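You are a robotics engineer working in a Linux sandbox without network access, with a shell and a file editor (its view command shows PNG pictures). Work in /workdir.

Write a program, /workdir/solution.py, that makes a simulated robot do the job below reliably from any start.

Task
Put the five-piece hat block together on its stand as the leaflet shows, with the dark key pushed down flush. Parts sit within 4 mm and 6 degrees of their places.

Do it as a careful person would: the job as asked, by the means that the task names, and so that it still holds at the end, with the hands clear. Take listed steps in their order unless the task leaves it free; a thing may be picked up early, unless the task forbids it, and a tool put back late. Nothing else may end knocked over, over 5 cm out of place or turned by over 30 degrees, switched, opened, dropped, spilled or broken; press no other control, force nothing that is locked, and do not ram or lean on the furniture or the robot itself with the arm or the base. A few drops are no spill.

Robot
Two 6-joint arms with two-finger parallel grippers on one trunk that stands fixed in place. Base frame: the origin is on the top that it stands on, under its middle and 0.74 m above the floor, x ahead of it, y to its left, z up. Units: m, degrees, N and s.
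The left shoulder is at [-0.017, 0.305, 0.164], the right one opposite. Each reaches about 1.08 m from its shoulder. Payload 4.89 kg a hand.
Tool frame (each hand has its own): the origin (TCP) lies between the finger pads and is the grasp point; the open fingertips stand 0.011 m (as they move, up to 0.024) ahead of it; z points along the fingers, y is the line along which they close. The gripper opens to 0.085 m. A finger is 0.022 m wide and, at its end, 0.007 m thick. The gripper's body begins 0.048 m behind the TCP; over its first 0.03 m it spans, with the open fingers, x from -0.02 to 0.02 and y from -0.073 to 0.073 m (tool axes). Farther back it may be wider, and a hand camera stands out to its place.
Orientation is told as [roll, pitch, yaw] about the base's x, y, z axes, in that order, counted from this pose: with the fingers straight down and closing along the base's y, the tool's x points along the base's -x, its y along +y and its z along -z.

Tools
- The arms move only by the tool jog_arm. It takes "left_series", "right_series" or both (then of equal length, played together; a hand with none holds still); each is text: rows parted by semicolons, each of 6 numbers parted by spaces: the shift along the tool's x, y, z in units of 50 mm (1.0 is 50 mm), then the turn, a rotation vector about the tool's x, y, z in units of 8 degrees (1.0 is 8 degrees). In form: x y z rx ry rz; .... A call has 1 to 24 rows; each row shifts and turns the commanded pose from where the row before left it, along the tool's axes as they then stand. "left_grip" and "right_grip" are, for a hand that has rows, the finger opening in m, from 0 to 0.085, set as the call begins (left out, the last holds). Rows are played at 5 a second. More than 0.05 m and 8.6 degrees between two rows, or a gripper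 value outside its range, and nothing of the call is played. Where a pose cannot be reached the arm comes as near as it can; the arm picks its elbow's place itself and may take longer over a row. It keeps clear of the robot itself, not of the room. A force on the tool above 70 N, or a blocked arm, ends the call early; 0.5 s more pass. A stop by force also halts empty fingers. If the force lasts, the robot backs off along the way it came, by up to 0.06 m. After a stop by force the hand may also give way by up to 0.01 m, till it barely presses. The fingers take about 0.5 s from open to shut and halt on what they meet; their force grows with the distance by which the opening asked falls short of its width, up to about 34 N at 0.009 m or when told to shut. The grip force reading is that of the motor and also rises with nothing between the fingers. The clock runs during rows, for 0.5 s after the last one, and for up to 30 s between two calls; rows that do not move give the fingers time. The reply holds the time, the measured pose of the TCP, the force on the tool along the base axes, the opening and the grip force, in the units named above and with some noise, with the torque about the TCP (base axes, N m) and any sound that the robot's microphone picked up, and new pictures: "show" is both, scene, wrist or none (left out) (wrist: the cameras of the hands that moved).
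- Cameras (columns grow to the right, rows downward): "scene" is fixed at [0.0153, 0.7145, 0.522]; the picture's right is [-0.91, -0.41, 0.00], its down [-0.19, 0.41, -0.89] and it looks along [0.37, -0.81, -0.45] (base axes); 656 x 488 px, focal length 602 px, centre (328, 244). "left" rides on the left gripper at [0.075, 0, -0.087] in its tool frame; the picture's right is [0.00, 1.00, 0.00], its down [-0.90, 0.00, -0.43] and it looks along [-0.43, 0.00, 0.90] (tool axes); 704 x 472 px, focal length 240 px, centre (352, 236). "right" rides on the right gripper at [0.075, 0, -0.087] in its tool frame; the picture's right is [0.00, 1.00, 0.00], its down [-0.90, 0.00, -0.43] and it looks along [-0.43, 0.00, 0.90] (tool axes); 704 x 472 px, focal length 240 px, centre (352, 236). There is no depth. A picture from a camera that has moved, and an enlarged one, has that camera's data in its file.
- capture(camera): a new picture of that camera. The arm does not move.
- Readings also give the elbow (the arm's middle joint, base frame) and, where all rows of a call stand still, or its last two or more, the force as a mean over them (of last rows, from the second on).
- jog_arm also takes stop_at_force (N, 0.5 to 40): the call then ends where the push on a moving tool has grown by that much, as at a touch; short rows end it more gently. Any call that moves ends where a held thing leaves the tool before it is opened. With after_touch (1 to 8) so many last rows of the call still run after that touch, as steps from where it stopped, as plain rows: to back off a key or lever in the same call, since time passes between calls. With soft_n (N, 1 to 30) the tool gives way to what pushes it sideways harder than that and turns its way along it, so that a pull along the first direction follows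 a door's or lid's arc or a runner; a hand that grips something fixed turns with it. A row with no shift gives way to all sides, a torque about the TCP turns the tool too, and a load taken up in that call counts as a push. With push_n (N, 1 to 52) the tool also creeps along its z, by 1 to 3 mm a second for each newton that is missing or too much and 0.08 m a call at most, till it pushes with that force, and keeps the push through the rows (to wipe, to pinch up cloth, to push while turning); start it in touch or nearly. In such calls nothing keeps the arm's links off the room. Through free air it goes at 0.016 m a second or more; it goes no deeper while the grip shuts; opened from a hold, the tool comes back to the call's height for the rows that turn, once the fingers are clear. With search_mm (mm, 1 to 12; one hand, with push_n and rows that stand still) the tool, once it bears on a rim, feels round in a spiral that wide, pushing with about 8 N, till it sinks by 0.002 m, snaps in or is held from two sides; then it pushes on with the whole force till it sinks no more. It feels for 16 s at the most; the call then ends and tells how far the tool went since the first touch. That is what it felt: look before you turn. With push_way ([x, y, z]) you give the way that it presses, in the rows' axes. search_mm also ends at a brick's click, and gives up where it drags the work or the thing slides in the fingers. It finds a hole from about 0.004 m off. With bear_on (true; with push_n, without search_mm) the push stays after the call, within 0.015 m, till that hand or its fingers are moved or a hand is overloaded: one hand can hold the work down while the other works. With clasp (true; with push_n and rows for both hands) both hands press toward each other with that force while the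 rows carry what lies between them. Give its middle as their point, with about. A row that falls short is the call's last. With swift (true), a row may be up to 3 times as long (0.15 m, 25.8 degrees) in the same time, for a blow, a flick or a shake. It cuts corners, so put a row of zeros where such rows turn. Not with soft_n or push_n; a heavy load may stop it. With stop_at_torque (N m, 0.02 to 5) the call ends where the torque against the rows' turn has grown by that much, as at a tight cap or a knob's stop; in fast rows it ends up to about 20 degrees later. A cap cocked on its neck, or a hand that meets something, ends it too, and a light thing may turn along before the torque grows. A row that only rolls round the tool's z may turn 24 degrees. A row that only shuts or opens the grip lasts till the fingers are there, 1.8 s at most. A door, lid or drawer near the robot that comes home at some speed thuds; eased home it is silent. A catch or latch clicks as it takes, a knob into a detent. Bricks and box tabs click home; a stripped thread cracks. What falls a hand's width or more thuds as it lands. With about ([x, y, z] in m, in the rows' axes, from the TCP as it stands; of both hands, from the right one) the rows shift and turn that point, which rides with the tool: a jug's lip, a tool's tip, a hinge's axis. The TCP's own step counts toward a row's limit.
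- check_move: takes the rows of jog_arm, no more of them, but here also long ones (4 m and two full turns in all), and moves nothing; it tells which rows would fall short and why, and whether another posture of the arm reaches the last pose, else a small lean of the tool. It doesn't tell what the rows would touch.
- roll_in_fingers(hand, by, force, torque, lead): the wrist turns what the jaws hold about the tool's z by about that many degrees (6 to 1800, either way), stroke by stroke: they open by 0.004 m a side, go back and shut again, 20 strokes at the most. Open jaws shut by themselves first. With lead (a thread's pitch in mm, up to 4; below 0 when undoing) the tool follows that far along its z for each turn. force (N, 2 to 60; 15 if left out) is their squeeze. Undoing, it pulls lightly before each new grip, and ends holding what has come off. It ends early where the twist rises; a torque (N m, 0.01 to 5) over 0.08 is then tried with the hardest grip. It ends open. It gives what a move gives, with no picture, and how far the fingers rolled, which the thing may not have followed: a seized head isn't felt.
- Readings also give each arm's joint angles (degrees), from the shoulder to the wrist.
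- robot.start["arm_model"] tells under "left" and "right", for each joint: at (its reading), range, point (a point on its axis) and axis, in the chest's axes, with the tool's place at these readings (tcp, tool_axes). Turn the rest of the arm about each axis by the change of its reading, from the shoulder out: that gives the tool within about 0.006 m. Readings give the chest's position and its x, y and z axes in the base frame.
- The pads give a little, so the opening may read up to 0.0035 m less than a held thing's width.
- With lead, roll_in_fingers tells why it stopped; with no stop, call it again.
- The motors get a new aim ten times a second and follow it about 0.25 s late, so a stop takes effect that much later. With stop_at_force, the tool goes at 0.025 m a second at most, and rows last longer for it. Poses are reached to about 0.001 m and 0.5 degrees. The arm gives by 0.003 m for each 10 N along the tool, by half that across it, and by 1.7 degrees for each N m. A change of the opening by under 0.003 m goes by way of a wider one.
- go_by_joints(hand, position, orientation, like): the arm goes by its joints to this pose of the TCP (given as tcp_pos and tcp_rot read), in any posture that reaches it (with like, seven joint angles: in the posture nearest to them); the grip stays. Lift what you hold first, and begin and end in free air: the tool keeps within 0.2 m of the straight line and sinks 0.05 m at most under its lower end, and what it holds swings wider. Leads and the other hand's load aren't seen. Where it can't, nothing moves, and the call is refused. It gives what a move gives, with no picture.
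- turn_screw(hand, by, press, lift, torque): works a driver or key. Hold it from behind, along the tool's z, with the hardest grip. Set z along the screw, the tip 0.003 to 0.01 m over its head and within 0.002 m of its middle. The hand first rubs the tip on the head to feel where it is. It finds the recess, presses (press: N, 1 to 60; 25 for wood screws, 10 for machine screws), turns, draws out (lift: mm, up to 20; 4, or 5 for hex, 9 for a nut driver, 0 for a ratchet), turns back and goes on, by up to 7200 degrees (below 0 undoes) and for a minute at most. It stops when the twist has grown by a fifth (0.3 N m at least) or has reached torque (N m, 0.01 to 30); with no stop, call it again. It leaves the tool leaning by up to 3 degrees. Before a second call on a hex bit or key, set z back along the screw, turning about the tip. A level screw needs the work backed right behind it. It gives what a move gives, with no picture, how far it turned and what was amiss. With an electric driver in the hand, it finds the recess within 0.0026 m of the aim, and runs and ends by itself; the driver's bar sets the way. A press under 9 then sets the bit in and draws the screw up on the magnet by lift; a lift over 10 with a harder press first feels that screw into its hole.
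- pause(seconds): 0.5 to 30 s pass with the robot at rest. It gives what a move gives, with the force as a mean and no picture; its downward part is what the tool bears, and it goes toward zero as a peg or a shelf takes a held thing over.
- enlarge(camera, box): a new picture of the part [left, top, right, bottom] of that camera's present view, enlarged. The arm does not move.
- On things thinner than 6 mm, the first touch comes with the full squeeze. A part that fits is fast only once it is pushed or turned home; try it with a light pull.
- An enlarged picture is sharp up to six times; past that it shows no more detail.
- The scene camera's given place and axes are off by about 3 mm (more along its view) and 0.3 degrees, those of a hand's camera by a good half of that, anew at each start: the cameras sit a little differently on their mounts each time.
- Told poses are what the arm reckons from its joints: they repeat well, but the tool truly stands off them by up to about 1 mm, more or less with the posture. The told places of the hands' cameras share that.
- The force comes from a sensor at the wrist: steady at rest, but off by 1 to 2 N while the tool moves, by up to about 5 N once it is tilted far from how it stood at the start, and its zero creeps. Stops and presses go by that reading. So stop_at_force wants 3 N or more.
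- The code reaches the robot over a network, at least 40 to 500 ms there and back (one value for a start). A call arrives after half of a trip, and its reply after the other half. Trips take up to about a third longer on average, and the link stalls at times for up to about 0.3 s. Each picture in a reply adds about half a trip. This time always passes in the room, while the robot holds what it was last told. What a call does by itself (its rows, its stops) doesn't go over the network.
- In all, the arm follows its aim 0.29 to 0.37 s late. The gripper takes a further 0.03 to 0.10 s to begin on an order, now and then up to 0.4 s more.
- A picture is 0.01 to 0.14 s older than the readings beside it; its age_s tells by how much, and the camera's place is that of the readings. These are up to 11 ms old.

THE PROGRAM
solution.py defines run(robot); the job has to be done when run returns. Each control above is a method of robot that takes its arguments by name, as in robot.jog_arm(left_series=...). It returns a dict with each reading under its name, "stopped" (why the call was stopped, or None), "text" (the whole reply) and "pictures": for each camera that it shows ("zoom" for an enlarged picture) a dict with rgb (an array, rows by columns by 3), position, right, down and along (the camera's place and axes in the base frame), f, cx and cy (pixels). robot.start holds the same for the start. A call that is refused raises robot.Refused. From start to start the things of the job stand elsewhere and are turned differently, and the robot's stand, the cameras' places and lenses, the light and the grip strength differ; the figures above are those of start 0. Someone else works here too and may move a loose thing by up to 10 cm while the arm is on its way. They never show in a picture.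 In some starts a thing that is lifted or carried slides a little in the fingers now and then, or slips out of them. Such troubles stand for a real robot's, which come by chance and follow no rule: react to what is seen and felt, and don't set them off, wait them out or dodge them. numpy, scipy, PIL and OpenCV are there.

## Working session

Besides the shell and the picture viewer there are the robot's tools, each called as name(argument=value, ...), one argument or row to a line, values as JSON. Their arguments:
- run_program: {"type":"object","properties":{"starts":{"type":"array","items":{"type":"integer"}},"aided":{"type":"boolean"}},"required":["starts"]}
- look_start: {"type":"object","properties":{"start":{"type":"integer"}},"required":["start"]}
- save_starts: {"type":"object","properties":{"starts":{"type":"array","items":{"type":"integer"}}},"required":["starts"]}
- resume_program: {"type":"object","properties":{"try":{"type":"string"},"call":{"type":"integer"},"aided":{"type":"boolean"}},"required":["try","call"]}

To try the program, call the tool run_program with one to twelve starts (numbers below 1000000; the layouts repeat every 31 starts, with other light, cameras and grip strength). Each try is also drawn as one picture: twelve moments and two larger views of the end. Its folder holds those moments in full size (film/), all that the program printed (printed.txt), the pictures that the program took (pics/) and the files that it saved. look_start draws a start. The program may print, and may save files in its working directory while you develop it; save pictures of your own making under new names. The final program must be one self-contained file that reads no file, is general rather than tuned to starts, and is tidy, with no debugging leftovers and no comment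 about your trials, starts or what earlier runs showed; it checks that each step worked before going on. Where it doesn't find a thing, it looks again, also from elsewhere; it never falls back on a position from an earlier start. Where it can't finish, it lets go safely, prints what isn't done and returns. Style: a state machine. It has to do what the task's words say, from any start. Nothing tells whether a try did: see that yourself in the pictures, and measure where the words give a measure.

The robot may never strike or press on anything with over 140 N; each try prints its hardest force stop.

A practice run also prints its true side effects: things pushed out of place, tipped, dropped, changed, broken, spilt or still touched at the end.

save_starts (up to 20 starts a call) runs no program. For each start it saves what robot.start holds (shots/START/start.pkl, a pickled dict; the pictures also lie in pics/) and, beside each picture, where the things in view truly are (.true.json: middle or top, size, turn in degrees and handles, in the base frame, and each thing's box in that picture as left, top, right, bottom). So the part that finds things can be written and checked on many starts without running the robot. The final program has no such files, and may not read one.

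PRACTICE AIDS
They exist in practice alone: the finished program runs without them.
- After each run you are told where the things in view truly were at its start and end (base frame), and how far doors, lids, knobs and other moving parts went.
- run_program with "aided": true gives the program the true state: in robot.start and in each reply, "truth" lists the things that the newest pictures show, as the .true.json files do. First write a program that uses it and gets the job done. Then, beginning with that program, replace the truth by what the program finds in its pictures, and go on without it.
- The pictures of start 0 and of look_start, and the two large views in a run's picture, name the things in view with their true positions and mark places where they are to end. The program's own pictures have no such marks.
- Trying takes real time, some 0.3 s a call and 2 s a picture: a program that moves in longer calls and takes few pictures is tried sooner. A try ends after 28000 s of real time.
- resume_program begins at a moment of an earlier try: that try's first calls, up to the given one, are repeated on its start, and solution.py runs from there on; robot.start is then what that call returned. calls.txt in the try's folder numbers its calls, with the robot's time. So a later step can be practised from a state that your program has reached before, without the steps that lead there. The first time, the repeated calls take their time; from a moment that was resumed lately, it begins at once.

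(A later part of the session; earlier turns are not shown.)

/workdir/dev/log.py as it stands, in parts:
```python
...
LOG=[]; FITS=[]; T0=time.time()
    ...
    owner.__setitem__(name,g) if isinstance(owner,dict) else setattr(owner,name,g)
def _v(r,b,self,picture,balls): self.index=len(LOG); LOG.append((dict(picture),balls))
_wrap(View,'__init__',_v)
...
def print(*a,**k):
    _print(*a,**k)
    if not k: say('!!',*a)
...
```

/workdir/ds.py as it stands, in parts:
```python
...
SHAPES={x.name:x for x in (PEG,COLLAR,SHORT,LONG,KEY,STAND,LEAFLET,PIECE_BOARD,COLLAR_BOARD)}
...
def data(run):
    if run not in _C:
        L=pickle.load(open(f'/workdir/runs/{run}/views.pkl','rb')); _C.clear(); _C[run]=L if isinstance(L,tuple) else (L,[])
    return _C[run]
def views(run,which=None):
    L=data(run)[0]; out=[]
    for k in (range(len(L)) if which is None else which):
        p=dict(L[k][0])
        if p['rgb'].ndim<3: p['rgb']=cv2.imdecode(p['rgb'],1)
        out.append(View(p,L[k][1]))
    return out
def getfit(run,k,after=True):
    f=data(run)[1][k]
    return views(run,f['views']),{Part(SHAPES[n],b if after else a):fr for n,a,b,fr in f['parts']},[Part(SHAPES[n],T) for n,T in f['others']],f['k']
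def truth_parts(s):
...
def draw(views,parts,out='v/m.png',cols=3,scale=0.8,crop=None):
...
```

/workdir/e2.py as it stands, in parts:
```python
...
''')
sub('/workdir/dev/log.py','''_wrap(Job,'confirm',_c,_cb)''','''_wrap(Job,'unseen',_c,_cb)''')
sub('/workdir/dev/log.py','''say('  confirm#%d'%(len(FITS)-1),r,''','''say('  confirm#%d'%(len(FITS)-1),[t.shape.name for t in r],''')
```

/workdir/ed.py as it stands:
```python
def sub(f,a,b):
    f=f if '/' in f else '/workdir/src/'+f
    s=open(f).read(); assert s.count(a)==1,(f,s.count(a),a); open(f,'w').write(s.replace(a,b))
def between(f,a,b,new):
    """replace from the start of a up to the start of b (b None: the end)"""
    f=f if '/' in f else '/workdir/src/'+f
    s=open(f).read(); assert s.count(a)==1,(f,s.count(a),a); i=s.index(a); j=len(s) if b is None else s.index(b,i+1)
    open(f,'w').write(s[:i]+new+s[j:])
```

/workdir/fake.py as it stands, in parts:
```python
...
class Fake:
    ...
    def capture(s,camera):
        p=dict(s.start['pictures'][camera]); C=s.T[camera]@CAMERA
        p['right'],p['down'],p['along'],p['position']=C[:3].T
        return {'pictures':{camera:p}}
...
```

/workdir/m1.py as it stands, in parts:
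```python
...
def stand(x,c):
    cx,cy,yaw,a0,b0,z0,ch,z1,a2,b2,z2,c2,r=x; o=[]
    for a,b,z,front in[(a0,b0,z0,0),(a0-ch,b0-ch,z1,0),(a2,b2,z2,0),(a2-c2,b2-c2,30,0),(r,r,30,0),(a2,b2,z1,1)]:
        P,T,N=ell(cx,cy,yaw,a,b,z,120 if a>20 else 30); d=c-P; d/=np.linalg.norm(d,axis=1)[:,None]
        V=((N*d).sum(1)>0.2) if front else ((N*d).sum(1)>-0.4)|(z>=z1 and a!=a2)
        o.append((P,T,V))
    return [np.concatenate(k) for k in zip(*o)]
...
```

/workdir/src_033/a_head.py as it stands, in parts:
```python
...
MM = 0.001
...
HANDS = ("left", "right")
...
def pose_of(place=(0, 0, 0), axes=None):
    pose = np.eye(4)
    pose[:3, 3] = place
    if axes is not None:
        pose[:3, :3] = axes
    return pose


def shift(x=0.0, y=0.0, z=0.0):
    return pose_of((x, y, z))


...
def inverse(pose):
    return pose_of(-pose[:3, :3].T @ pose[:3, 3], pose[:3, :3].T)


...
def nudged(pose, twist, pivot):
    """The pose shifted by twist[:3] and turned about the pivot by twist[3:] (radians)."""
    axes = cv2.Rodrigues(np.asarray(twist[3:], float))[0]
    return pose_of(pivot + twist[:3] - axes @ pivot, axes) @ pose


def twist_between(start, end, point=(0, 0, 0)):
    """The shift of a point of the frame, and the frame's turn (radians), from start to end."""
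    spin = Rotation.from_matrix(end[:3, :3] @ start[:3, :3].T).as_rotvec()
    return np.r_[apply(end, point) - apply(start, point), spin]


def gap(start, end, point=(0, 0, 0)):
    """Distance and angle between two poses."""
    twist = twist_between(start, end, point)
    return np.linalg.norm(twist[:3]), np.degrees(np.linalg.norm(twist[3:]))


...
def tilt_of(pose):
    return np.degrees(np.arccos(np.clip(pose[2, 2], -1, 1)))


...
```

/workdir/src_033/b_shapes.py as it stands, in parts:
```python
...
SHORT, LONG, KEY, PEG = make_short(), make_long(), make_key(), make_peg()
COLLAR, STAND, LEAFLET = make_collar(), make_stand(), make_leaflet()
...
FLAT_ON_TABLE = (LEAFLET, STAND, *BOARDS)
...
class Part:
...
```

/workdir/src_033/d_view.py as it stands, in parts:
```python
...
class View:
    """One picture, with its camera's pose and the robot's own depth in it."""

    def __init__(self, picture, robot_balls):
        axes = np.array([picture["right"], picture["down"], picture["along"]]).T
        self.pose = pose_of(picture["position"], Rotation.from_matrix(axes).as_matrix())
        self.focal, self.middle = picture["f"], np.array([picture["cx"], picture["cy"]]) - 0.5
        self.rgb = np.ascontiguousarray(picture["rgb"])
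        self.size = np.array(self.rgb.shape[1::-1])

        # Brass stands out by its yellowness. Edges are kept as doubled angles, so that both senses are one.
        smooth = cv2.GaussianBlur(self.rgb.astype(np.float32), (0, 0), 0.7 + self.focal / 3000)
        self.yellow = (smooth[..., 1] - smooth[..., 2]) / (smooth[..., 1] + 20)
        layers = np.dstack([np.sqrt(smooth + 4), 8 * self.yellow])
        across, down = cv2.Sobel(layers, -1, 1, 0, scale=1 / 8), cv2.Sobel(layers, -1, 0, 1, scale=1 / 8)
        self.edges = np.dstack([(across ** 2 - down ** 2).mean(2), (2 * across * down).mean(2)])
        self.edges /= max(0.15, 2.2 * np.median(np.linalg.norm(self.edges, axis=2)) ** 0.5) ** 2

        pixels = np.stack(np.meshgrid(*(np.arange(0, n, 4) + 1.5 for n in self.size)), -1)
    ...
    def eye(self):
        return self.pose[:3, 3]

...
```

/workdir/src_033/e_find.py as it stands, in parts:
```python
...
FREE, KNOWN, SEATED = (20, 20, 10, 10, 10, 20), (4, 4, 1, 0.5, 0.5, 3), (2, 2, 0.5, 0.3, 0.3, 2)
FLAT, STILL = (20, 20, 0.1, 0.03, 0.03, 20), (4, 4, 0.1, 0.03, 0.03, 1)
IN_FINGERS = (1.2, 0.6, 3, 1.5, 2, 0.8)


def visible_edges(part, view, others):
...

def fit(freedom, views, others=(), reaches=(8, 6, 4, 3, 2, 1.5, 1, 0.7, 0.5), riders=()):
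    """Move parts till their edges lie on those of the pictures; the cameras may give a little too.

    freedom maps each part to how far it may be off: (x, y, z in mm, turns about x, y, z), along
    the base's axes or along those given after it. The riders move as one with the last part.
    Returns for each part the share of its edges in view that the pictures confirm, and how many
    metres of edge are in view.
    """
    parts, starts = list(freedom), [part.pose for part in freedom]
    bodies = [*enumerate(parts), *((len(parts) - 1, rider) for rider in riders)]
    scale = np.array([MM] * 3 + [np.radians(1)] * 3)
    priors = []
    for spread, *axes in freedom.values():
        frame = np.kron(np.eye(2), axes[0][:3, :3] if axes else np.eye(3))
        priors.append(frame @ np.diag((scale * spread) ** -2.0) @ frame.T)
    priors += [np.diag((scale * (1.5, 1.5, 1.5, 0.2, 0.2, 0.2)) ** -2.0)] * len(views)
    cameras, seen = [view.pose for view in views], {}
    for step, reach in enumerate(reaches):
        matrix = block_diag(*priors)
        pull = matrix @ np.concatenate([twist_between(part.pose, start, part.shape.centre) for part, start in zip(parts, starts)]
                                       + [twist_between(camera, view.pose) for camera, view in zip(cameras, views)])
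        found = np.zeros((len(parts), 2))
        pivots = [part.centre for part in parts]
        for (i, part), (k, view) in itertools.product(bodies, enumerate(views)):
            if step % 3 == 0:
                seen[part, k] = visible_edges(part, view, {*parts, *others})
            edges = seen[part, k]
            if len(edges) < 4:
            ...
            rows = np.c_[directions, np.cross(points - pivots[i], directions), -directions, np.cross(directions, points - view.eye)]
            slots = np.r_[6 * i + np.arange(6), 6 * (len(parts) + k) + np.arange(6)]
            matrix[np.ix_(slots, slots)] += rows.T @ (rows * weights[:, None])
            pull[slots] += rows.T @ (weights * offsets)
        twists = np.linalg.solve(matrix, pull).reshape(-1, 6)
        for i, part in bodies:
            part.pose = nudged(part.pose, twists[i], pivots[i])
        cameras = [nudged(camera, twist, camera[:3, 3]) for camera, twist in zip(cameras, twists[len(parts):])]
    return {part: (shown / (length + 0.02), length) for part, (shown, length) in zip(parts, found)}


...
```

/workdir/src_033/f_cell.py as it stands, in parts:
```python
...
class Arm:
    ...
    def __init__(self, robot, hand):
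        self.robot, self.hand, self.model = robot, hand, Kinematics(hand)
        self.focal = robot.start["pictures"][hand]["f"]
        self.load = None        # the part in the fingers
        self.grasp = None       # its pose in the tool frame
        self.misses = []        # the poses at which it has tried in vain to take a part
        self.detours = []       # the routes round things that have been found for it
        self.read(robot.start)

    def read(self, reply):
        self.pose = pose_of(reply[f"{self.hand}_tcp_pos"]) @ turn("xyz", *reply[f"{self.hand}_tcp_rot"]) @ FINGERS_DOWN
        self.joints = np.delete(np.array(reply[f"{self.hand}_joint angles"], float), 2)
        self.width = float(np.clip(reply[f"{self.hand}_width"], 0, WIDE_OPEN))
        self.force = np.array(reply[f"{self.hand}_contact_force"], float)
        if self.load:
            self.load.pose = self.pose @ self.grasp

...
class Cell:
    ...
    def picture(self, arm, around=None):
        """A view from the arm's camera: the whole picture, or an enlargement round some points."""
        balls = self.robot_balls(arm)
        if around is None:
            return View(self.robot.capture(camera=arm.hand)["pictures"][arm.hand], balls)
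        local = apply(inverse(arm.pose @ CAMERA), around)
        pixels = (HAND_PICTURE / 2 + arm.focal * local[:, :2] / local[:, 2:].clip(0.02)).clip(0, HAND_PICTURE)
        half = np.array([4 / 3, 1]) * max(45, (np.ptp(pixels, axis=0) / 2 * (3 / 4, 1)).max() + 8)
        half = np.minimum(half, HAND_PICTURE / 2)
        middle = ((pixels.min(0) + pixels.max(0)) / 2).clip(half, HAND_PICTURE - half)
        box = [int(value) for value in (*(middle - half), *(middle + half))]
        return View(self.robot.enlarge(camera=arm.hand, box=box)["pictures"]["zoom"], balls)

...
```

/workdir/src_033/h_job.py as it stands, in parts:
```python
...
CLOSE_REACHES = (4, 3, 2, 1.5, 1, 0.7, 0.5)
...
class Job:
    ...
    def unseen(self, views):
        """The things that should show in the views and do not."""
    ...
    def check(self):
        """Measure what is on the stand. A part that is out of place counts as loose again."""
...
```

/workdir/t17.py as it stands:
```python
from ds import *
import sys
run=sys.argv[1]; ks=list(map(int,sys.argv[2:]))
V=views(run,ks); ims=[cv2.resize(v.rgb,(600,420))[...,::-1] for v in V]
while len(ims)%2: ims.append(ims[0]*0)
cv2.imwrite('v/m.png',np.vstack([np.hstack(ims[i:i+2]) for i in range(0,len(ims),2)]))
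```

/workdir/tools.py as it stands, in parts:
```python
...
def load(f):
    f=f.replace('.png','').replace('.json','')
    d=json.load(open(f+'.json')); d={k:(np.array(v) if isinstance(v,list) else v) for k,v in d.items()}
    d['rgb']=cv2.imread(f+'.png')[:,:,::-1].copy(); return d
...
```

```bash
cd /workdir && python3 t17.py 033_start142 39 40 41 42 46 47 2>&1 | tail -3; cat ds.py | head -60
```

```text
"""survey datasets and truth"""
import pickle,json,glob,re,os,numpy as np,cv2
import lib
from lib import *
NAMES={'hat block stand':'stand','oval block collar':'collar','brass block peg':'peg','long block piece':'long piece','short block piece':'short piece','dark block key':'key','hat block leaflet':'leaflet','collar board':'collar board','block piece board':'piece board'}
EXTRA={1:[('key',None)],10:[('peg',None)],13:[('key',None)]}
def truth(s):
    th={}
    for c in ['scene','left','right']:
        for t in json.load(open(f'/workdir/shots/{s%31}/pics/000_{c}.true.json'))['things']:
            th[(t['name'],tuple(t['centre']))]=t
    return [dict(t,name=NAMES.get(t['name'],t['name'])) for t in th.values()]
SHAPES={x.name:x for x in (PEG,COLLAR,SHORT,LONG,KEY,STAND,LEAFLET,PIECE_BOARD,COLLAR_BOARD)}
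_C={}
def data(run):
    if run not in _C:
        L=pickle.load(open(f'/workdir/runs/{run}/views.pkl','rb')); _C.clear(); _C[run]=L if isinstance(L,tuple) else (L,[])
    return _C[run]
def views(run,which=None):
    L=data(run)[0]; out=[]
    for k in (range(len(L)) if which is None else which):
        p=dict(L[k][0])
        if p['rgb'].ndim<3: p['rgb']=cv2.imdecode(p['rgb'],1)
        out.append(View(p,L[k][1]))
    return out
def getfit(run,k,after=True):
    f=data(run)[1][k]
    return views(run,f['views']),{Part(SHAPES[n],b if after else a):fr for n,a,b,fr in f['parts']},[Part(SHAPES[n],T) for n,T in f['others']],f['k']
def truth_parts(s):
    out=[]
    for t in truth(s):
        sh=SHAPES[t['name']]; h=t['yaw']+(-90 if sh is LONG else 90); R=turn('z',h)
        if t['tilt']>45: R=R@(turn('x',90) if sh is not PEG else turn('y',t['tilt']))
        p=Part(sh,R); p.pose=pose_of(np.array(t['centre'])-p.centre)@R
        if sh is LEAFLET: p.pose=shift(*t['centre'][:2])@R
        if sh is COLLAR_BOARD: p.pose[2,3]=0
        out.append(p)
    return out
def draw(views,parts,out='v/m.png',cols=3,scale=0.8,crop=None):
    ims=[]
    for v in views:
        im=cv2.resize(v.rgb[:,:,::-1],None,fx=2,fy=2,interpolation=cv2.INTER_CUBIC)
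        for p in parts:
            if p.pose is None: continue
            k=p.shape.edges_seen_from(apply(inverse(p.pose),v.eye)); X=apply(p.pose,p.shape.points[k]); ok=v.shows(X)
            for q in parts:
                if q is not p and q.pose is not None: ok&=~q.hides(X,v.eye)
            for u in v.project(X[ok])*2+0.5: cv2.circle(im,(int(u[0]*8),int(u[1]*8)),8,(255,255,0),-1,cv2.LINE_AA,3)
        if crop is not None:
            u=v.project(np.array([crop[:3]]))[0]*2; h=int(2*v.focal*crop[3]/np.linalg.norm(v.eye-crop[:3]))
            im=cv2.getRectSubPix(im,(int(h*3),int(h*2)),tuple(np.clip(u,0,1400).astype(float)))
        ims.append(cv2.resize(im,(int(680*scale),int(480*scale)),interpolation=cv2.INTER_AREA))
    while len(ims)%cols: ims.append(ims[0]*0)
    cv2.imwrite(out,np.vstack([np.hstack(ims[i:i+cols]) for i in range(0,len(ims),cols)]))
```

```bash
cd /workdir && cat > t22.py <<'EOF'
from ds import *
import sys
run=sys.argv[1]; k=int(sys.argv[2])
V,fr,others,kw=getfit(run,k)
draw(V,list(fr)+others,cols=2,scale=1.0)
EOF
python3 t22.py 033_start142 19
```

```text
(no output)
```

View /workdir/v/m.png

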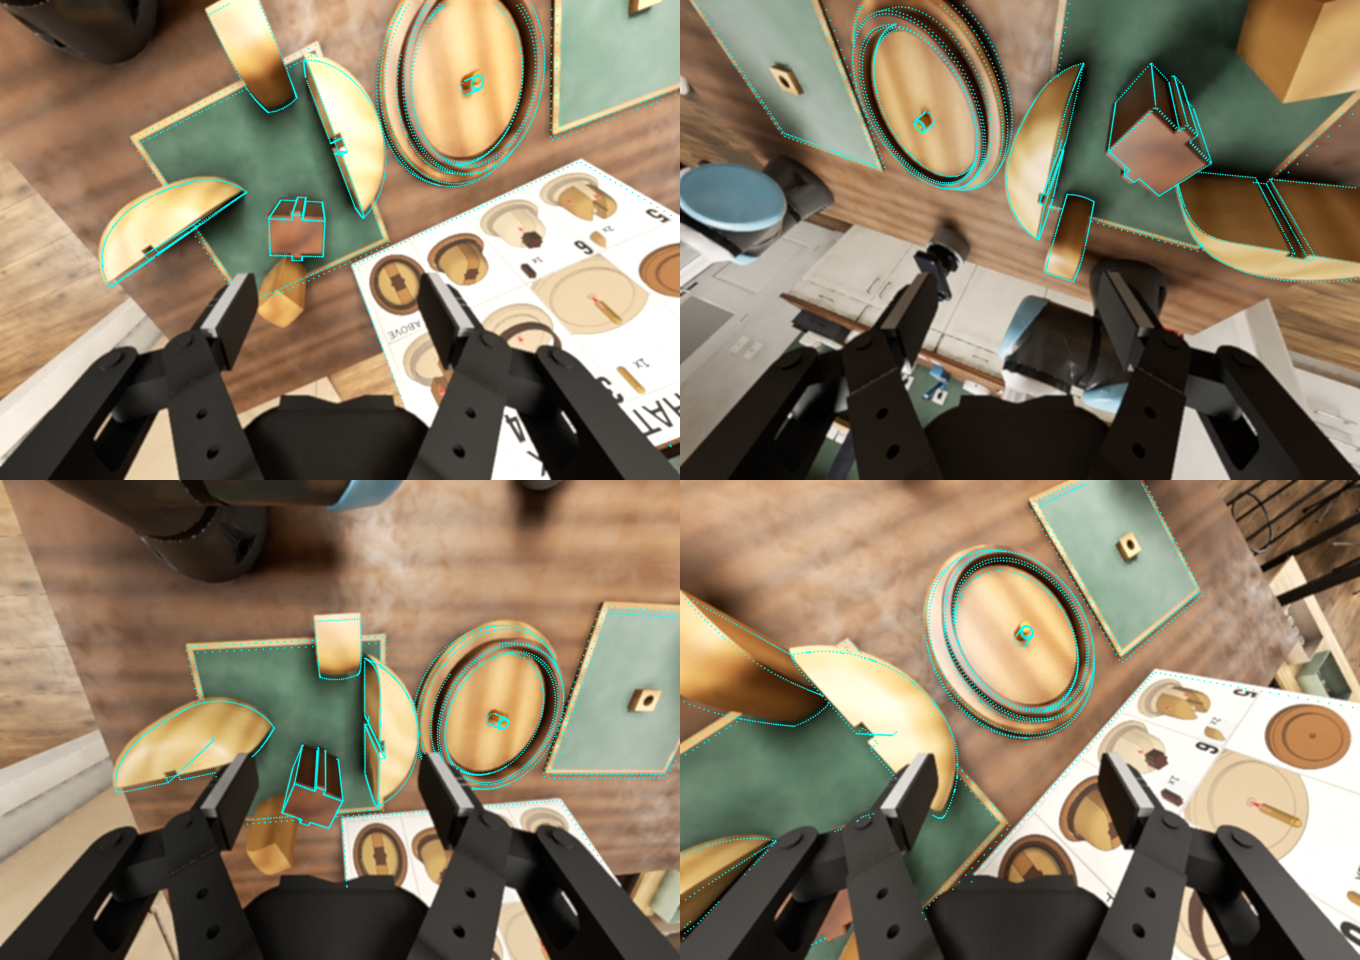

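```bash
cd /workdir && cat > t23.py <<'EOF'
# check(): one stage against two stages, from starts that are off by some mm
import os,sys
os.environ['OMP_NUM_THREADS']='1'
from ds import *
rng=np.random.default_rng(0)
res={}
for run in sys.argv[1:]:
    for k,f in enumerate(data(run)[1]):
        if not f['parts'] or f['parts'][0][0]!='stand' or f['parts'][0][3][0]!=FLAT or len(f['parts'])<3 or len(f['views'])!=2: continue
        V,fr,others,kw=getfit(run,k); base={p:p.pose for p in fr}; stand=list(fr)[0]; allp=list(fr)+others
        for trial in range(2):
            a=rng.uniform(0,6.28); off=nudged(np.eye(4),np.r_[0.0055*np.cos(a),0.0055*np.sin(a),0,0,0,np.radians(rng.normal()*.7)],stand.centre)
            for name in ('one','two','two-still'):
                for p in fr: p.pose=off@base[p]
                if name=='two': fit({stand:(FLAT,)},V,allp,riders=list(fr)[1:])
                if name=='two-still': fit({stand:(STILL,)},V,allp,riders=list(fr)[1:])
                q=fit(fr,V,allp,(*CLOSE_REACHES,0.5))
                d,ang=gap(stand.pose,base[stand]); worst=max(gap(inverse(stand.pose)@p.pose,inverse(base[stand])@base[p],p.shape.centre)[0] for p in fr)
                res.setdefault(name,[]).append((d*1000,ang,worst*1000,min(s for s,l in q.values() if l>.1)))
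for n,r in res.items():
    r=np.array(r); print(n,len(r),'dist>1.5: %d ang>1.5: %d rel>2: %d low share: %d'%((r[:,0]>1.5).sum(),(r[:,1]>1.5).sum(),(r[:,2]>2).sum(),(r[:,3]<.33).sum()),r.max(0).round(1))
EOF
python3 t23.py 033_start142 033_start150 033_start141 033_start134 033_start149 033_start153 033_start147 033_start128
```

```text
one 98 dist>1.5: 96 ang>1.5: 36 rel>2: 58 low share: 15 [ 7.6  9.3 12.9  0.7]
two 98 dist>1.5: 3 ang>1.5: 3 rel>2: 1 low share: 0 [3.2 3.3 3.6 0.7]
two-still 98 dist>1.5: 1 ang>1.5: 3 rel>2: 1 low share: 0 [3.2 3.3 3.6 0.7]
```

```bash
cd /workdir && cat > t24.py <<'EOF'
# unseen(): shares of things that are there / are not there, for different reaches
import os,sys
os.environ['OMP_NUM_THREADS']='1'
from ds import *
rng=np.random.default_rng(0)
res={}
for run in sys.argv[1:]:
    for k,f in enumerate(data(run)[1]):
        if f['parts']: continue
        V,fr,others,kw=getfit(run,k)
        for th in others:
            rest=[o for o in others if o is not th]
            t=Part(th.shape,th.pose); s0,l0=fit({t:(KNOWN,)},V,rest,CLOSE_REACHES)[t]
            if l0<4*th.shape.radius or s0<0.33: continue
            for d in (0.0055,0.03):
                a=rng.uniform(0,6.28); off=shift(d*np.cos(a),d*np.sin(a))
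                for name,R in (('close',CLOSE_REACHES),('wide',(8,6,5,*CLOSE_REACHES))):
                    u=Part(th.shape,off@t.pose); s,l=fit({u:(KNOWN,)},V,rest,R)[u]
                    res.setdefault((th.shape.name,d,name),[]).append((s,gap(u.pose,off@t.pose,th.shape.centre)[0]))
for n in sorted(res):
    r=np.array(res[n]); print(n,len(r),'below .3: %d'%(r[:,0]<.3).sum(),'moved>10mm %d'%((r[:,0]>=.3)&(r[:,1]>.01)).sum(),np.percentile(r[:,0],[0,10,50,90,100]).round(2))
EOF
python3 t24.py 033_start142 033_start150 033_start141 033_start134 033_start149 033_start153 033_start147 033_start128
```

```text
('collar', 0.0055, 'close') 79 below .3: 6 moved>10mm 0 [0.24 0.32 0.44 0.57 0.69]
('collar', 0.0055, 'wide') 79 below .3: 3 moved>10mm 0 [0.23 0.35 0.51 0.61 0.7 ]
('collar', 0.03, 'close') 79 below .3: 79 moved>10mm 0 [0.04 0.1  0.15 0.22 0.26]
('collar', 0.03, 'wide') 79 below .3: 76 moved>10mm 0 [0.05 0.13 0.18 0.27 0.41]
('collar board', 0.0055, 'close') 43 below .3: 0 moved>10mm 0 [0.35 0.46 0.62 0.81 0.85]
('collar board', 0.0055, 'wide') 43 below .3: 0 moved>10mm 0 [0.43 0.51 0.7  0.83 0.85]
('collar board', 0.03, 'close') 43 below .3: 30 moved>10mm 2 [0.   0.09 0.23 0.4  0.58]
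('collar board', 0.03, 'wide') 43 below .3: 12 moved>10mm 17 [0.   0.25 0.39 0.57 0.77]
('key', 0.0055, 'close') 59 below .3: 0 moved>10mm 0 [0.33 0.44 0.59 0.71 0.78]
('key', 0.0055, 'wide') 59 below .3: 0 moved>10mm 0 [0.39 0.52 0.62 0.71 0.78]
('key', 0.03, 'close') 59 below .3: 51 moved>10mm 4 [0.02 0.06 0.18 0.34 0.54]
('key', 0.03, 'wide') 59 below .3: 41 moved>10mm 11 [0.02 0.11 0.21 0.51 0.67]
('leaflet', 0.0055, 'close') 4 below .3: 0 moved>10mm 0 [0.62 0.67 0.83 0.88 0.89]
('leaflet', 0.0055, 'wide') 4 below .3: 0 moved>10mm 0 [0.82 0.84 0.88 0.9  0.91]
('leaflet', 0.03, 'close') 4 below .3: 1 moved>10mm 0 [0.29 0.32 0.43 0.58 0.62]
('leaflet', 0.03, 'wide') 4 below .3: 0 moved>10mm 0 [0.38 0.41 0.47 0.57 0.61]
('long piece', 0.0055, 'close') 60 below .3: 1 moved>10mm 0 [0.22 0.49 0.65 0.75 0.82]
('long piece', 0.0055, 'wide') 60 below .3: 0 moved>10mm 0 [0.43 0.5  0.66 0.76 0.82]
('long piece', 0.03, 'close') 60 below .3: 58 moved>10mm 0 [0.03 0.06 0.13 0.26 0.52]
('long piece', 0.03, 'wide') 60 below .3: 47 moved>10mm 10 [0.07 0.1  0.22 0.45 0.74]
('peg', 0.0055, 'close') 8 below .3: 0 moved>10mm 0 [0.48 0.48 0.54 0.6  0.61]
('peg', 0.0055, 'wide') 8 below .3: 0 moved>10mm 0 [0.48 0.48 0.54 0.6  0.61]
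('peg', 0.03, 'close') 8 below .3: 8 moved>10mm 0 [0.03 0.05 0.07 0.17 0.24]
('peg', 0.03, 'wide') 8 below .3: 8 moved>10mm 0 [0.07 0.07 0.15 0.25 0.27]
('piece board', 0.0055, 'close') 38 below .3: 0 moved>10mm 0 [0.42 0.48 0.57 0.69 0.78]
('piece board', 0.0055, 'wide') 38 below .3: 0 moved>10mm 0 [0.43 0.54 0.68 0.8  0.82]
('piece board', 0.03, 'close') 38 below .3: 28 moved>10mm 0 [0.06 0.12 0.2  0.37 0.54]
('piece board', 0.03, 'wide') 38 below .3: 9 moved>10mm 20 [0.21 0.26 0.36 0.48 0.71]
('short piece', 0.0055, 'close') 81 below .3: 0 moved>10mm 0 [0.42 0.55 0.69 0.78 0.85]
('short piece', 0.0055, 'wide') 81 below .3: 0 moved>10mm 1 [0.45 0.58 0.69 0.78 0.85]
('short piece', 0.03, 'close') 81 below .3: 71 moved>10mm 0 [0.03 0.05 0.12 0.3  0.48]
('short piece', 0.03, 'wide') 81 below .3: 56 moved>10mm 16 [0.02 0.09 0.2  0.45 0.77]
('stand', 0.0055, 'close') 84 below .3: 2 moved>10mm 0 [0.21 0.37 0.53 0.69 0.76]
('stand', 0.0055, 'wide') 84 below .3: 0 moved>10mm 0 [0.4  0.48 0.64 0.71 0.77]
('stand', 0.03, 'close') 84 below .3: 83 moved>10mm 0 [0.07 0.09 0.12 0.18 0.34]
('stand', 0.03, 'wide') 84 below .3: 83 moved>10mm 0 [0.07 0.1  0.13 0.24 0.34]
```

```bash
cd /workdir && ls runs/033_start142 | head -20; python3 - <<'EOF'
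import json
t=json.load(open('/workdir/shots/18/pics/000_scene.true.json'))['things']
print(t[0]); 
import pickle
L,F=pickle.load(open('/workdir/runs/033_start142/views.pkl','rb'))
print(L[0][0].keys())
C=pickle.load(open('/workdir/runs/033_start142/calls.pkl','rb'))
print([(c[0],c[1].get('camera')) for c in C if c[0] in('capture','enlarge')][:16])
print(F[0]['others'][:3])
EOF
```

```text
calls.pkl
calls.txt
film
film.png
log.txt
pics
printed.txt
solution.py
views.pkl
{'name': 'hat block stand', 'centre': [0.324, -0.033, 0.015], 'size': [0.228, 0.256, 0.03], 'yaw': -92.0, 'tilt': 0, 'foot_top_z': [0.0, 0.03], 'box': [280, 220, 419, 283]}
dict_keys(['position', 'right', 'down', 'along', 'f', 'cx', 'cy', 'age_s', 'rgb'])
[('capture', 'left'), ('capture', 'right'), ('capture', 'left'), ('capture', 'right'), ('capture', 'left'), ('capture', 'left'), ('capture', 'right'), ('capture', 'left'), ('capture', 'left'), ('capture', 'left'), ('capture', 'right'), ('capture', 'left'), ('capture', 'right'), ('enlarge', 'left'), ('enlarge', 'left'), ('capture', 'left')]
[('leaflet', array([[ 9.99983737e-01, -5.69167662e-03, -3.60209947e-04,
         6.01254417e-01],
       [ 5.69178531e-03,  9.99983756e-01,  3.01436522e-04,
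        -6.10808649e-02],
       [ 3.58488417e-04, -3.03481857e-04,  9.99999890e-01,
         4.40201398e-05],
       [ 0.00000000e+00,  0.00000000e+00,  0.00000000e+00,
         1.00000000e+00]])), ('stand', array([[ 9.99447587e-01,  3.32340582e-02, -1.36826535e-04,
         3.27852058e-01],
       [-3.32340776e-02,  9.99447585e-01, -1.41621121e-04,
        -3.37528989e-02],
       [ 1.32044306e-04,  1.46090192e-04,  9.99999981e-01,
         8.52892572e-06],
       [ 0.00000000e+00,  0.00000000e+00,  0.00000000e+00,
         1.00000000e+00]])), ('long piece', array([[-0.14837072, -0.98890779,  0.00689298,  0.36082632],
       [ 0.98892601, -0.14839012, -0.00239152, -0.4556904 ],
       [ 0.00338784,  0.00646182,  0.99997338,  0.00870469],
       [ 0.        ,  0.        ,  0.        ,  1.        ]]))]
```

```bash
cd /workdir && python3 - <<'EOF'
from ed import *
sub('src/d_view.py','''    """One picture, with its camera's pose and the robot's own depth in it."""

    def __init__(self, picture, robot_balls):
        axes = np.array([picture["right"], picture["down"], picture["along"]]).T
        self.pose = pose_of(picture["position"], Rotation.from_matrix(axes).as_matrix())
''','''    """One picture, with its camera's pose and the robot's own depth in it.

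    mount: how the camera of that hand is known to sit off its told place.
    """

    def __init__(self, picture, robot_balls, hand, mount):
        axes = np.array([picture["right"], picture["down"], picture["along"]]).T
        self.hand, self.pose = hand, pose_of(picture["position"], Rotation.from_matrix(axes).as_matrix()) @ mount
        self.error = np.zeros(6)    # of the pose, along the camera's axes, as the last fit had it
''')
sub('src/e_find.py','''    scale = np.array([MM] * 3 + [np.radians(1)] * 3)
    priors = []
    for spread, *axes in freedom.values():
        frame = np.kron(np.eye(2), axes[0][:3, :3] if axes else np.eye(3))
        priors.append(frame @ np.diag((scale * spread) ** -2.0) @ frame.T)
    priors += [np.diag((scale * (1.5, 1.5, 1.5, 0.2, 0.2, 0.2)) ** -2.0)] * len(views)
    cameras, seen = [view.pose for view in views], {}
    for step, reach in enumerate(reaches):
        matrix = block_diag(*priors)
''','''    prior = np.linalg.inv(block_diag(*(leeway(*given) @ leeway(*given).T for given in freedom.values()), camera_doubt(views)))
    cameras, seen = [view.pose for view in views], {}
    for step, reach in enumerate(reaches):
        matrix = prior.copy()
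''')
sub('src/e_find.py','''    return {part: (shown / (length + 0.02), length)''','''    for view, camera in zip(views, cameras):
        view.error = twist_between(np.eye(4), inverse(view.pose) @ camera)
    return {part: (shown / (length + 0.02), length)''')
sub('src/e_find.py','''def fit(freedom,''','''def leeway(spread, frame=np.eye(4)):
    """Twists, as columns, that each go as far along or about one axis of the frame as the spread says."""
    return np.kron(np.eye(2), frame[:3, :3]) * np.repeat([MM, np.radians(1)], 3) * spread


def camera_doubt(views):
    """The covariance of the views' poses: each is off by itself, and those of one hand share their mount's error."""
    own = block_diag(*(leeway(POSTURE) for _ in views))
    shared = np.block([[leeway(MOUNT, view.pose) * (view.hand == hand) for hand in HANDS] for view in views])
    return own @ own.T + shared @ shared.T


def fit(freedom,''')
sub('src/e_find.py','''IN_FINGERS = (1.2, 0.6, 3, 1.5, 2, 0.8)
''','''IN_FINGERS = (1.2, 0.6, 3, 1.5, 2, 0.8)
MOUNT, POSTURE = (1.5, 1.5, 2, 0.17, 0.17, 0.17), (0.7, 0.7, 0.7, 0.1, 0.1, 0.1)      # the same for a hand's camera
''')
sub('src/f_cell.py','''            return View(self.robot.capture(camera=arm.hand)["pictures"][arm.hand], balls)''','''            return View(self.robot.capture(camera=arm.hand)["pictures"][arm.hand], balls, arm.hand, arm.mount)''')
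sub('src/f_cell.py','''["pictures"]["zoom"], balls)''','''["pictures"]["zoom"], balls, arm.hand, arm.mount)''')
sub('src/f_cell.py','''        self.load = None        # the part in the fingers
''','''        self.mount = np.eye(4)  # how its camera sits off the told place
        self.load = None        # the part in the fingers
''')
sub('/workdir/ds.py','''def views(run,which=None):
    L=data(run)[0]; out=[]
''','''_H={}
def hands(run):
    if run not in _H:
        _H[run]=re.findall(r'(?:capture|enlarge).*?(left|right)',open(f'/workdir/runs/{run}/calls.txt').read())
    return _H[run]
MOUNTS={}
def views(run,which=None):
    L=data(run)[0]; out=[]
''')
sub('/workdir/ds.py','''out.append(View(p,L[k][1]))''','''h=hands(run)[k]; out.append(View(p,L[k][1],h,MOUNTS.get(h,p.get('mount',np.eye(4)))))''')
sub('/workdir/dev/log.py','''def _v(r,b,self,picture,balls): self.index=len(LOG); LOG.append((dict(picture),balls))''','''def _v(r,b,self,picture,balls,hand,mount): self.index=len(LOG); LOG.append((dict(picture,mount=mount),balls))''')
EOF
python3 build.py lib; grep -m3 -E "capture|enlarge" runs/033_start142/calls.txt | cut -c1-200
cat > t25.py <<'EOF'
# mount calibration from the survey
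import os,sys,time
os.environ['OMP_NUM_THREADS']='1'
from ds import *
import ds
np.set_printoptions(suppress=True,linewidth=200)
E={}
def err(p,T):
    m=[t for t in T if t.shape is p.shape and np.linalg.norm(t.centre-p.centre)<0.012]
    return None if not m else (p.centre-m[0].centre)[:2]*1000
for run in sys.argv[1:]:
    s=int(run.split('start')[1]); T=truth_parts(s); F=data(run)[1]; ds.MOUNTS.clear()
    f=F[0]; n=min(f['views']); V=views(run,range(n)); V=[v for v in V]
    things=[Part(SHAPES[a],b) for a,b in f['others']]+[Part(SHAPES[a],b) for a,b,_,_ in f['parts']]
    good=[p for p in things if p.shape in (STAND,SHORT,LONG,KEY,COLLAR) and tilt_of(p.pose)<20]
    e0=[err(p,T) for p in good]; e0=[e for e in e0 if e is not None]
    t0=time.time(); fit({p:(FLAT if p.shape in FLAT_ON_TABLE else FREE,) for p in things},V,things); t0=time.time()-t0
    e1=[err(p,T) for p in good]; e1=[e for e in e1 if e is not None]
    M={h:np.mean([v.error for v in V if v.hand==h] or [np.zeros(6)],0) for h in HANDS}
    E.setdefault('survey0',[]).extend(e0); E.setdefault('survey1',[]).extend(e1)
    out=[]
    for cal in (0,1):
        ds.MOUNTS.update({h:nudged(np.eye(4),M[h]*cal,np.zeros(3)) for h in HANDS}); es=[]
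        for k,f in enumerate(F):
            if not f['parts'] or len(f['parts'])>2 and f['parts'][0][0]!='stand': continue
            kind='insp' if f['parts'][0][3][0]==FREE else 'appr' if f['parts'][0][3][0]==KNOWN else 'check' if f['parts'][0][0]=='stand' else None
            if not kind: continue
            W,fr,others,kw=getfit(run,k); p=list(fr)[0]
            if err(p,T) is None or tilt_of(p.pose)>20: continue
            old=err(p,T)
            if kind=='check': fit({p:(FLAT,)},W,list(fr)+others,riders=list(fr)[1:])
            fit(fr,W,others,**kw)
            if err(p,T) is None: continue
            E.setdefault(kind+str(cal),[]).append(err(p,T)); es.append(err(p,T))
            if not cal: E.setdefault(kind+'old',[]).append(old)
        out.append(np.sqrt(np.mean(np.square(es))*2))
    print(run,''.join(v.hand[0] for v in V),'%.1fs'%t0,*[(M[h]*np.r_[[1000]*3,[57.3]*3]).round(1) for h in HANDS],'survey %.1f -> %.1f'%(np.sqrt(np.mean(np.square(e0))*2),np.sqrt(np.mean(np.square(e1))*2)),'later %.1f -> %.1f'%tuple(out),flush=True)
for k in sorted(E):
    d=np.linalg.norm(E[k],axis=1); print(k,len(d),'rms %.2f'%np.sqrt((d**2).mean()),'p95 %.1f max %.1f'%(np.percentile(d,95),d.max()))
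EOF
python3 t25.py $(cd runs; ls -d 033_* | head -6) > o1.txt 2>&1 & python3 t25.py $(cd runs; ls -d 033_* | tail -6) > o2.txt 2>&1; wait; cat o1.txt o2.txt
```

```text
5 5.7 s capture
9 14.1 s capture
12 19.6 s capture
Traceback (most recent call last):
  File "/workdir/t25.py", line 13, in <module>
    f=F[0]; n=min(f['views']); V=views(run,range(n)); V=[v for v in V]
                                 ~~~~~^^^^^^^^^^^^^^
  File "/workdir/ds.py", line 30, in views
    h=hands(run)[k]; out.append(View(p,L[k][1],h,MOUNTS.get(h,p.get('mount',np.eye(4)))))
      ~~~~~~~~~~^^^
IndexError: list index out of range
Traceback (most recent call last):
  File "/workdir/t25.py", line 13, in <module>
    f=F[0]; n=min(f['views']); V=views(run,range(n)); V=[v for v in V]
                                 ~~~~~^^^^^^^^^^^^^^
  File "/workdir/ds.py", line 30, in views
    h=hands(run)[k]; out.append(View(p,L[k][1],h,MOUNTS.get(h,p.get('mount',np.eye(4)))))
      ~~~~~~~~~~^^^
IndexError: list index out of range
```

```bash
cd /workdir && python3 - <<'EOF'
from ed import *
sub('/workdir/ds.py','''_H[run]=re.findall(r'(?:capture|enlarge).*?(left|right)',open(f'/workdir/runs/{run}/calls.txt').read())''','''_H[run]=[c[1]['camera'] for c in pickle.load(open(f'/workdir/runs/{run}/calls.pkl','rb')) if c[0] in ('capture','enlarge')]''')
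EOF
python3 t25.py $(cd runs; ls -d 033_* | head -6) > o1.txt 2>&1 & python3 t25.py $(cd runs; ls -d 033_* | tail -6) > o2.txt 2>&1; wait; cat o1.txt o2.txt
```

```text
033_start128 lrrlllrlrrrll 1.2s [-1.3  0.9 -1.9  0.3  0.1  0.2] [ 1.2 -1.4 -4.   0.1 -0.1 -0.1] survey 1.1 -> 1.5 later 2.0 -> 1.5
033_start130 rlrlrrllrlrlrllllll 1.5s [-0.1 -0.3 -1.6  0.1 -0.1 -0.1] [-0.5 -0.3  0.1 -0.  -0.3  0.1] survey 1.8 -> 1.0 later 1.3 -> 1.1
033_start134 lrlrrlllrrlrl 1.2s [ 0.8  1.9 -1.9  0.1  0.  -0.1] [ 2.2  0.3  2.   0.1 -0.  -0.1] survey 1.6 -> 2.8 later 1.6 -> 1.5
033_start140 lrlrrlrll 0.9s [-1.9  2.2 -1.1  0.3  0.   0.1] [ 0.8  0.8  1.1  0.4 -0.1 -0.1] survey 1.7 -> 0.9 later 1.3 -> 1.2
033_start141 rlrlrrllr 0.9s [-1.4  1.4 -0.6 -0.1 -0.1 -0.1] [ 0.9  0.5 -3.  -0.   0.1  0.1] survey 1.8 -> 1.5 later 1.0 -> 0.9
033_start142 lrlrllrlllrlr 1.2s [-1.6 -0.5 -2.   0.3 -0.1  0.2] [ 0.4  2.8 -0.9 -0.1  0.1  0.2] survey 3.1 -> 0.7 later 2.3 -> 1.9
appr0 40 rms 1.99 p95 3.5 max 4.3
appr1 40 rms 1.45 p95 3.0 max 3.8
approld 40 rms 1.87 p95 3.3 max 4.2
check0 43 rms 1.46 p95 2.6 max 3.7
check1 43 rms 1.33 p95 2.0 max 3.6
checkold 43 rms 1.62 p95 3.0 max 3.9
insp0 40 rms 1.52 p95 2.6 max 3.7
insp1 40 rms 1.38 p95 2.2 max 3.4
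inspold 40 rms 1.83 p95 2.8 max 4.8
survey0 41 rms 1.95 p95 3.3 max 3.9
survey1 41 rms 1.56 p95 2.9 max 3.1
033_start145 lrlrrlllrrllr 1.4s [ 0.  -1.2  0.3  0.3  0.   0.1] [ 0.5  1.4 -0.4  0.1 -0.   0.1] survey 2.8 -> 0.5 later 1.4 -> 1.1
033_start147 rllrrllrr 1.0s [-1.4 -1.6  2.2  0.1  0.2  0.2] [ 0.4 -0.7 -1.1 -0.1  0.1  0.1] survey 1.7 -> 0.8 later 1.4 -> 1.0
033_start149 lrlrlrlrllrrl 1.2s [-2.   0.4 -0.4  0.1 -0.1  0.1] [ 0.5  1.  -1.3  0.1 -0.1  0.1] survey 1.9 -> 0.9 later 1.0 -> 1.0
033_start150 rllrlrrlrlrll 1.2s [-2.1 -0.   0.4  0.2 -0.  -0.1] [-0.3  1.4  0.4  0.   0.1 -0.1] survey 1.4 -> 1.0 later 1.4 -> 0.9
033_start151 rlrrllrrlrllr 1.1s [ 0.6 -1.3 -0.7  0.1  0.2 -0.1] [-0.3  1.3 -2.2  0.1  0.1 -0.1] survey 1.3 -> 1.5 later 1.0 -> 1.0
033_start153 lrlrrlllrlrlr 1.2s [-1.3  0.  -2.2  0.1  0.1 -0.1] [-0.2 -0.8  0.3  0.1  0.2 -0.1] survey 1.2 -> 1.1 later 1.3 -> 1.0
appr0 39 rms 1.59 p95 3.0 max 3.2
appr1 39 rms 1.09 p95 1.9 max 2.5
approld 39 rms 1.48 p95 2.9 max 2.9
check0 42 rms 1.01 p95 1.7 max 1.9
check1 42 rms 0.93 p95 1.3 max 1.5
checkold 42 rms 0.97 p95 1.6 max 1.9
insp0 40 rms 1.18 p95 2.0 max 2.4
insp1 40 rms 1.02 p95 1.8 max 2.1
inspold 40 rms 1.36 p95 2.0 max 2.8
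survey0 40 rms 1.83 p95 3.0 max 3.2
survey1 40 rms 0.99 p95 1.6 max 1.8
```

```bash
cd /workdir && cat > t26.py <<'EOF'
# shares in the survey with the old and the new camera priors
import os,sys,time
os.environ['OMP_NUM_THREADS']='1'
from ds import *
import ds
rng=np.random.default_rng(0); R={}
for run in sys.argv[1:]:
    F=data(run)[1]; f=F[0]; V=views(run,range(9))
    things=[Part(SHAPES[a],b) for a,b in f['others']]+[Part(SHAPES[a],b) for a,b,_,_ in f['parts']]
    for th in things:
        flat=th.shape in FLAT_ON_TABLE
        start=nudged(th.pose,np.r_[rng.normal(size=3)*.003*(1,1,not flat),0,0,rng.normal()*.05],th.centre); r=[]
        for M,Po in (((1e-3,)*6,(1.5,1.5,1.5,.2,.2,.2)),((1.5,1.5,2,.17,.17,.17),(.7,.7,.7,.1,.1,.1)),((1.5,1.5,2,.17,.17,.17),(1,1,1,.12,.12,.12))):
            lib.MOUNT,lib.POSTURE=M,Po; t=Part(th.shape,start)
            r.append(fit({t:(FLAT if flat else FREE,)},V,[o for o in things if o is not th])[t][0])
        R.setdefault(th.shape.name,[]).append(r)
for k,r in R.items(): r=np.array(r); print(k,len(r),r.mean(0).round(3),r.min(0).round(2))
EOF
python3 t26.py $(cd runs; ls -d 033_*) > o1.txt 2>&1 & python3 t26.py $(cd runs; ls -d 024_* | head -10) > o2.txt 2>&1; wait; cat o1.txt o2.txt
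```

```text
leaflet 12 [0.677 0.686 0.679] [0.43 0.45 0.46]
stand 12 [0.522 0.523 0.522] [0.48 0.49 0.49]
long piece 24 [0.646 0.645 0.647] [0.51 0.51 0.52]
piece board 12 [0.71  0.714 0.715] [0.49 0.53 0.54]
collar board 12 [0.726 0.726 0.724] [0.65 0.62 0.6 ]
collar 12 [0.482 0.483 0.483] [0.44 0.43 0.43]
short piece 24 [0.637 0.637 0.639] [0.54 0.54 0.54]
key 12 [0.515 0.514 0.516] [0.45 0.45 0.45]
peg 12 [0.507 0.513 0.517] [0.44 0.44 0.45]
Traceback (most recent call last):
  File "/workdir/t26.py", line 8, in <module>
    F=data(run)[1]; f=F[0]; V=views(run,range(9))
      ~~~~^^^^^
  File "/workdir/ds.py", line 17, in data
    L=pickle.load(open(f'/workdir/runs/{run}/views.pkl','rb')); _C.clear(); _C[run]=L if isinstance(L,tuple) else (L,[])
                  ~~~~^^^^^^^^^^^^^^^^^^^^^^^^^^^^^^^^^^^^^^^
FileNotFoundError: [Errno 2] No such file or directory: '/workdir/runs/024_start103/views.pkl'
```

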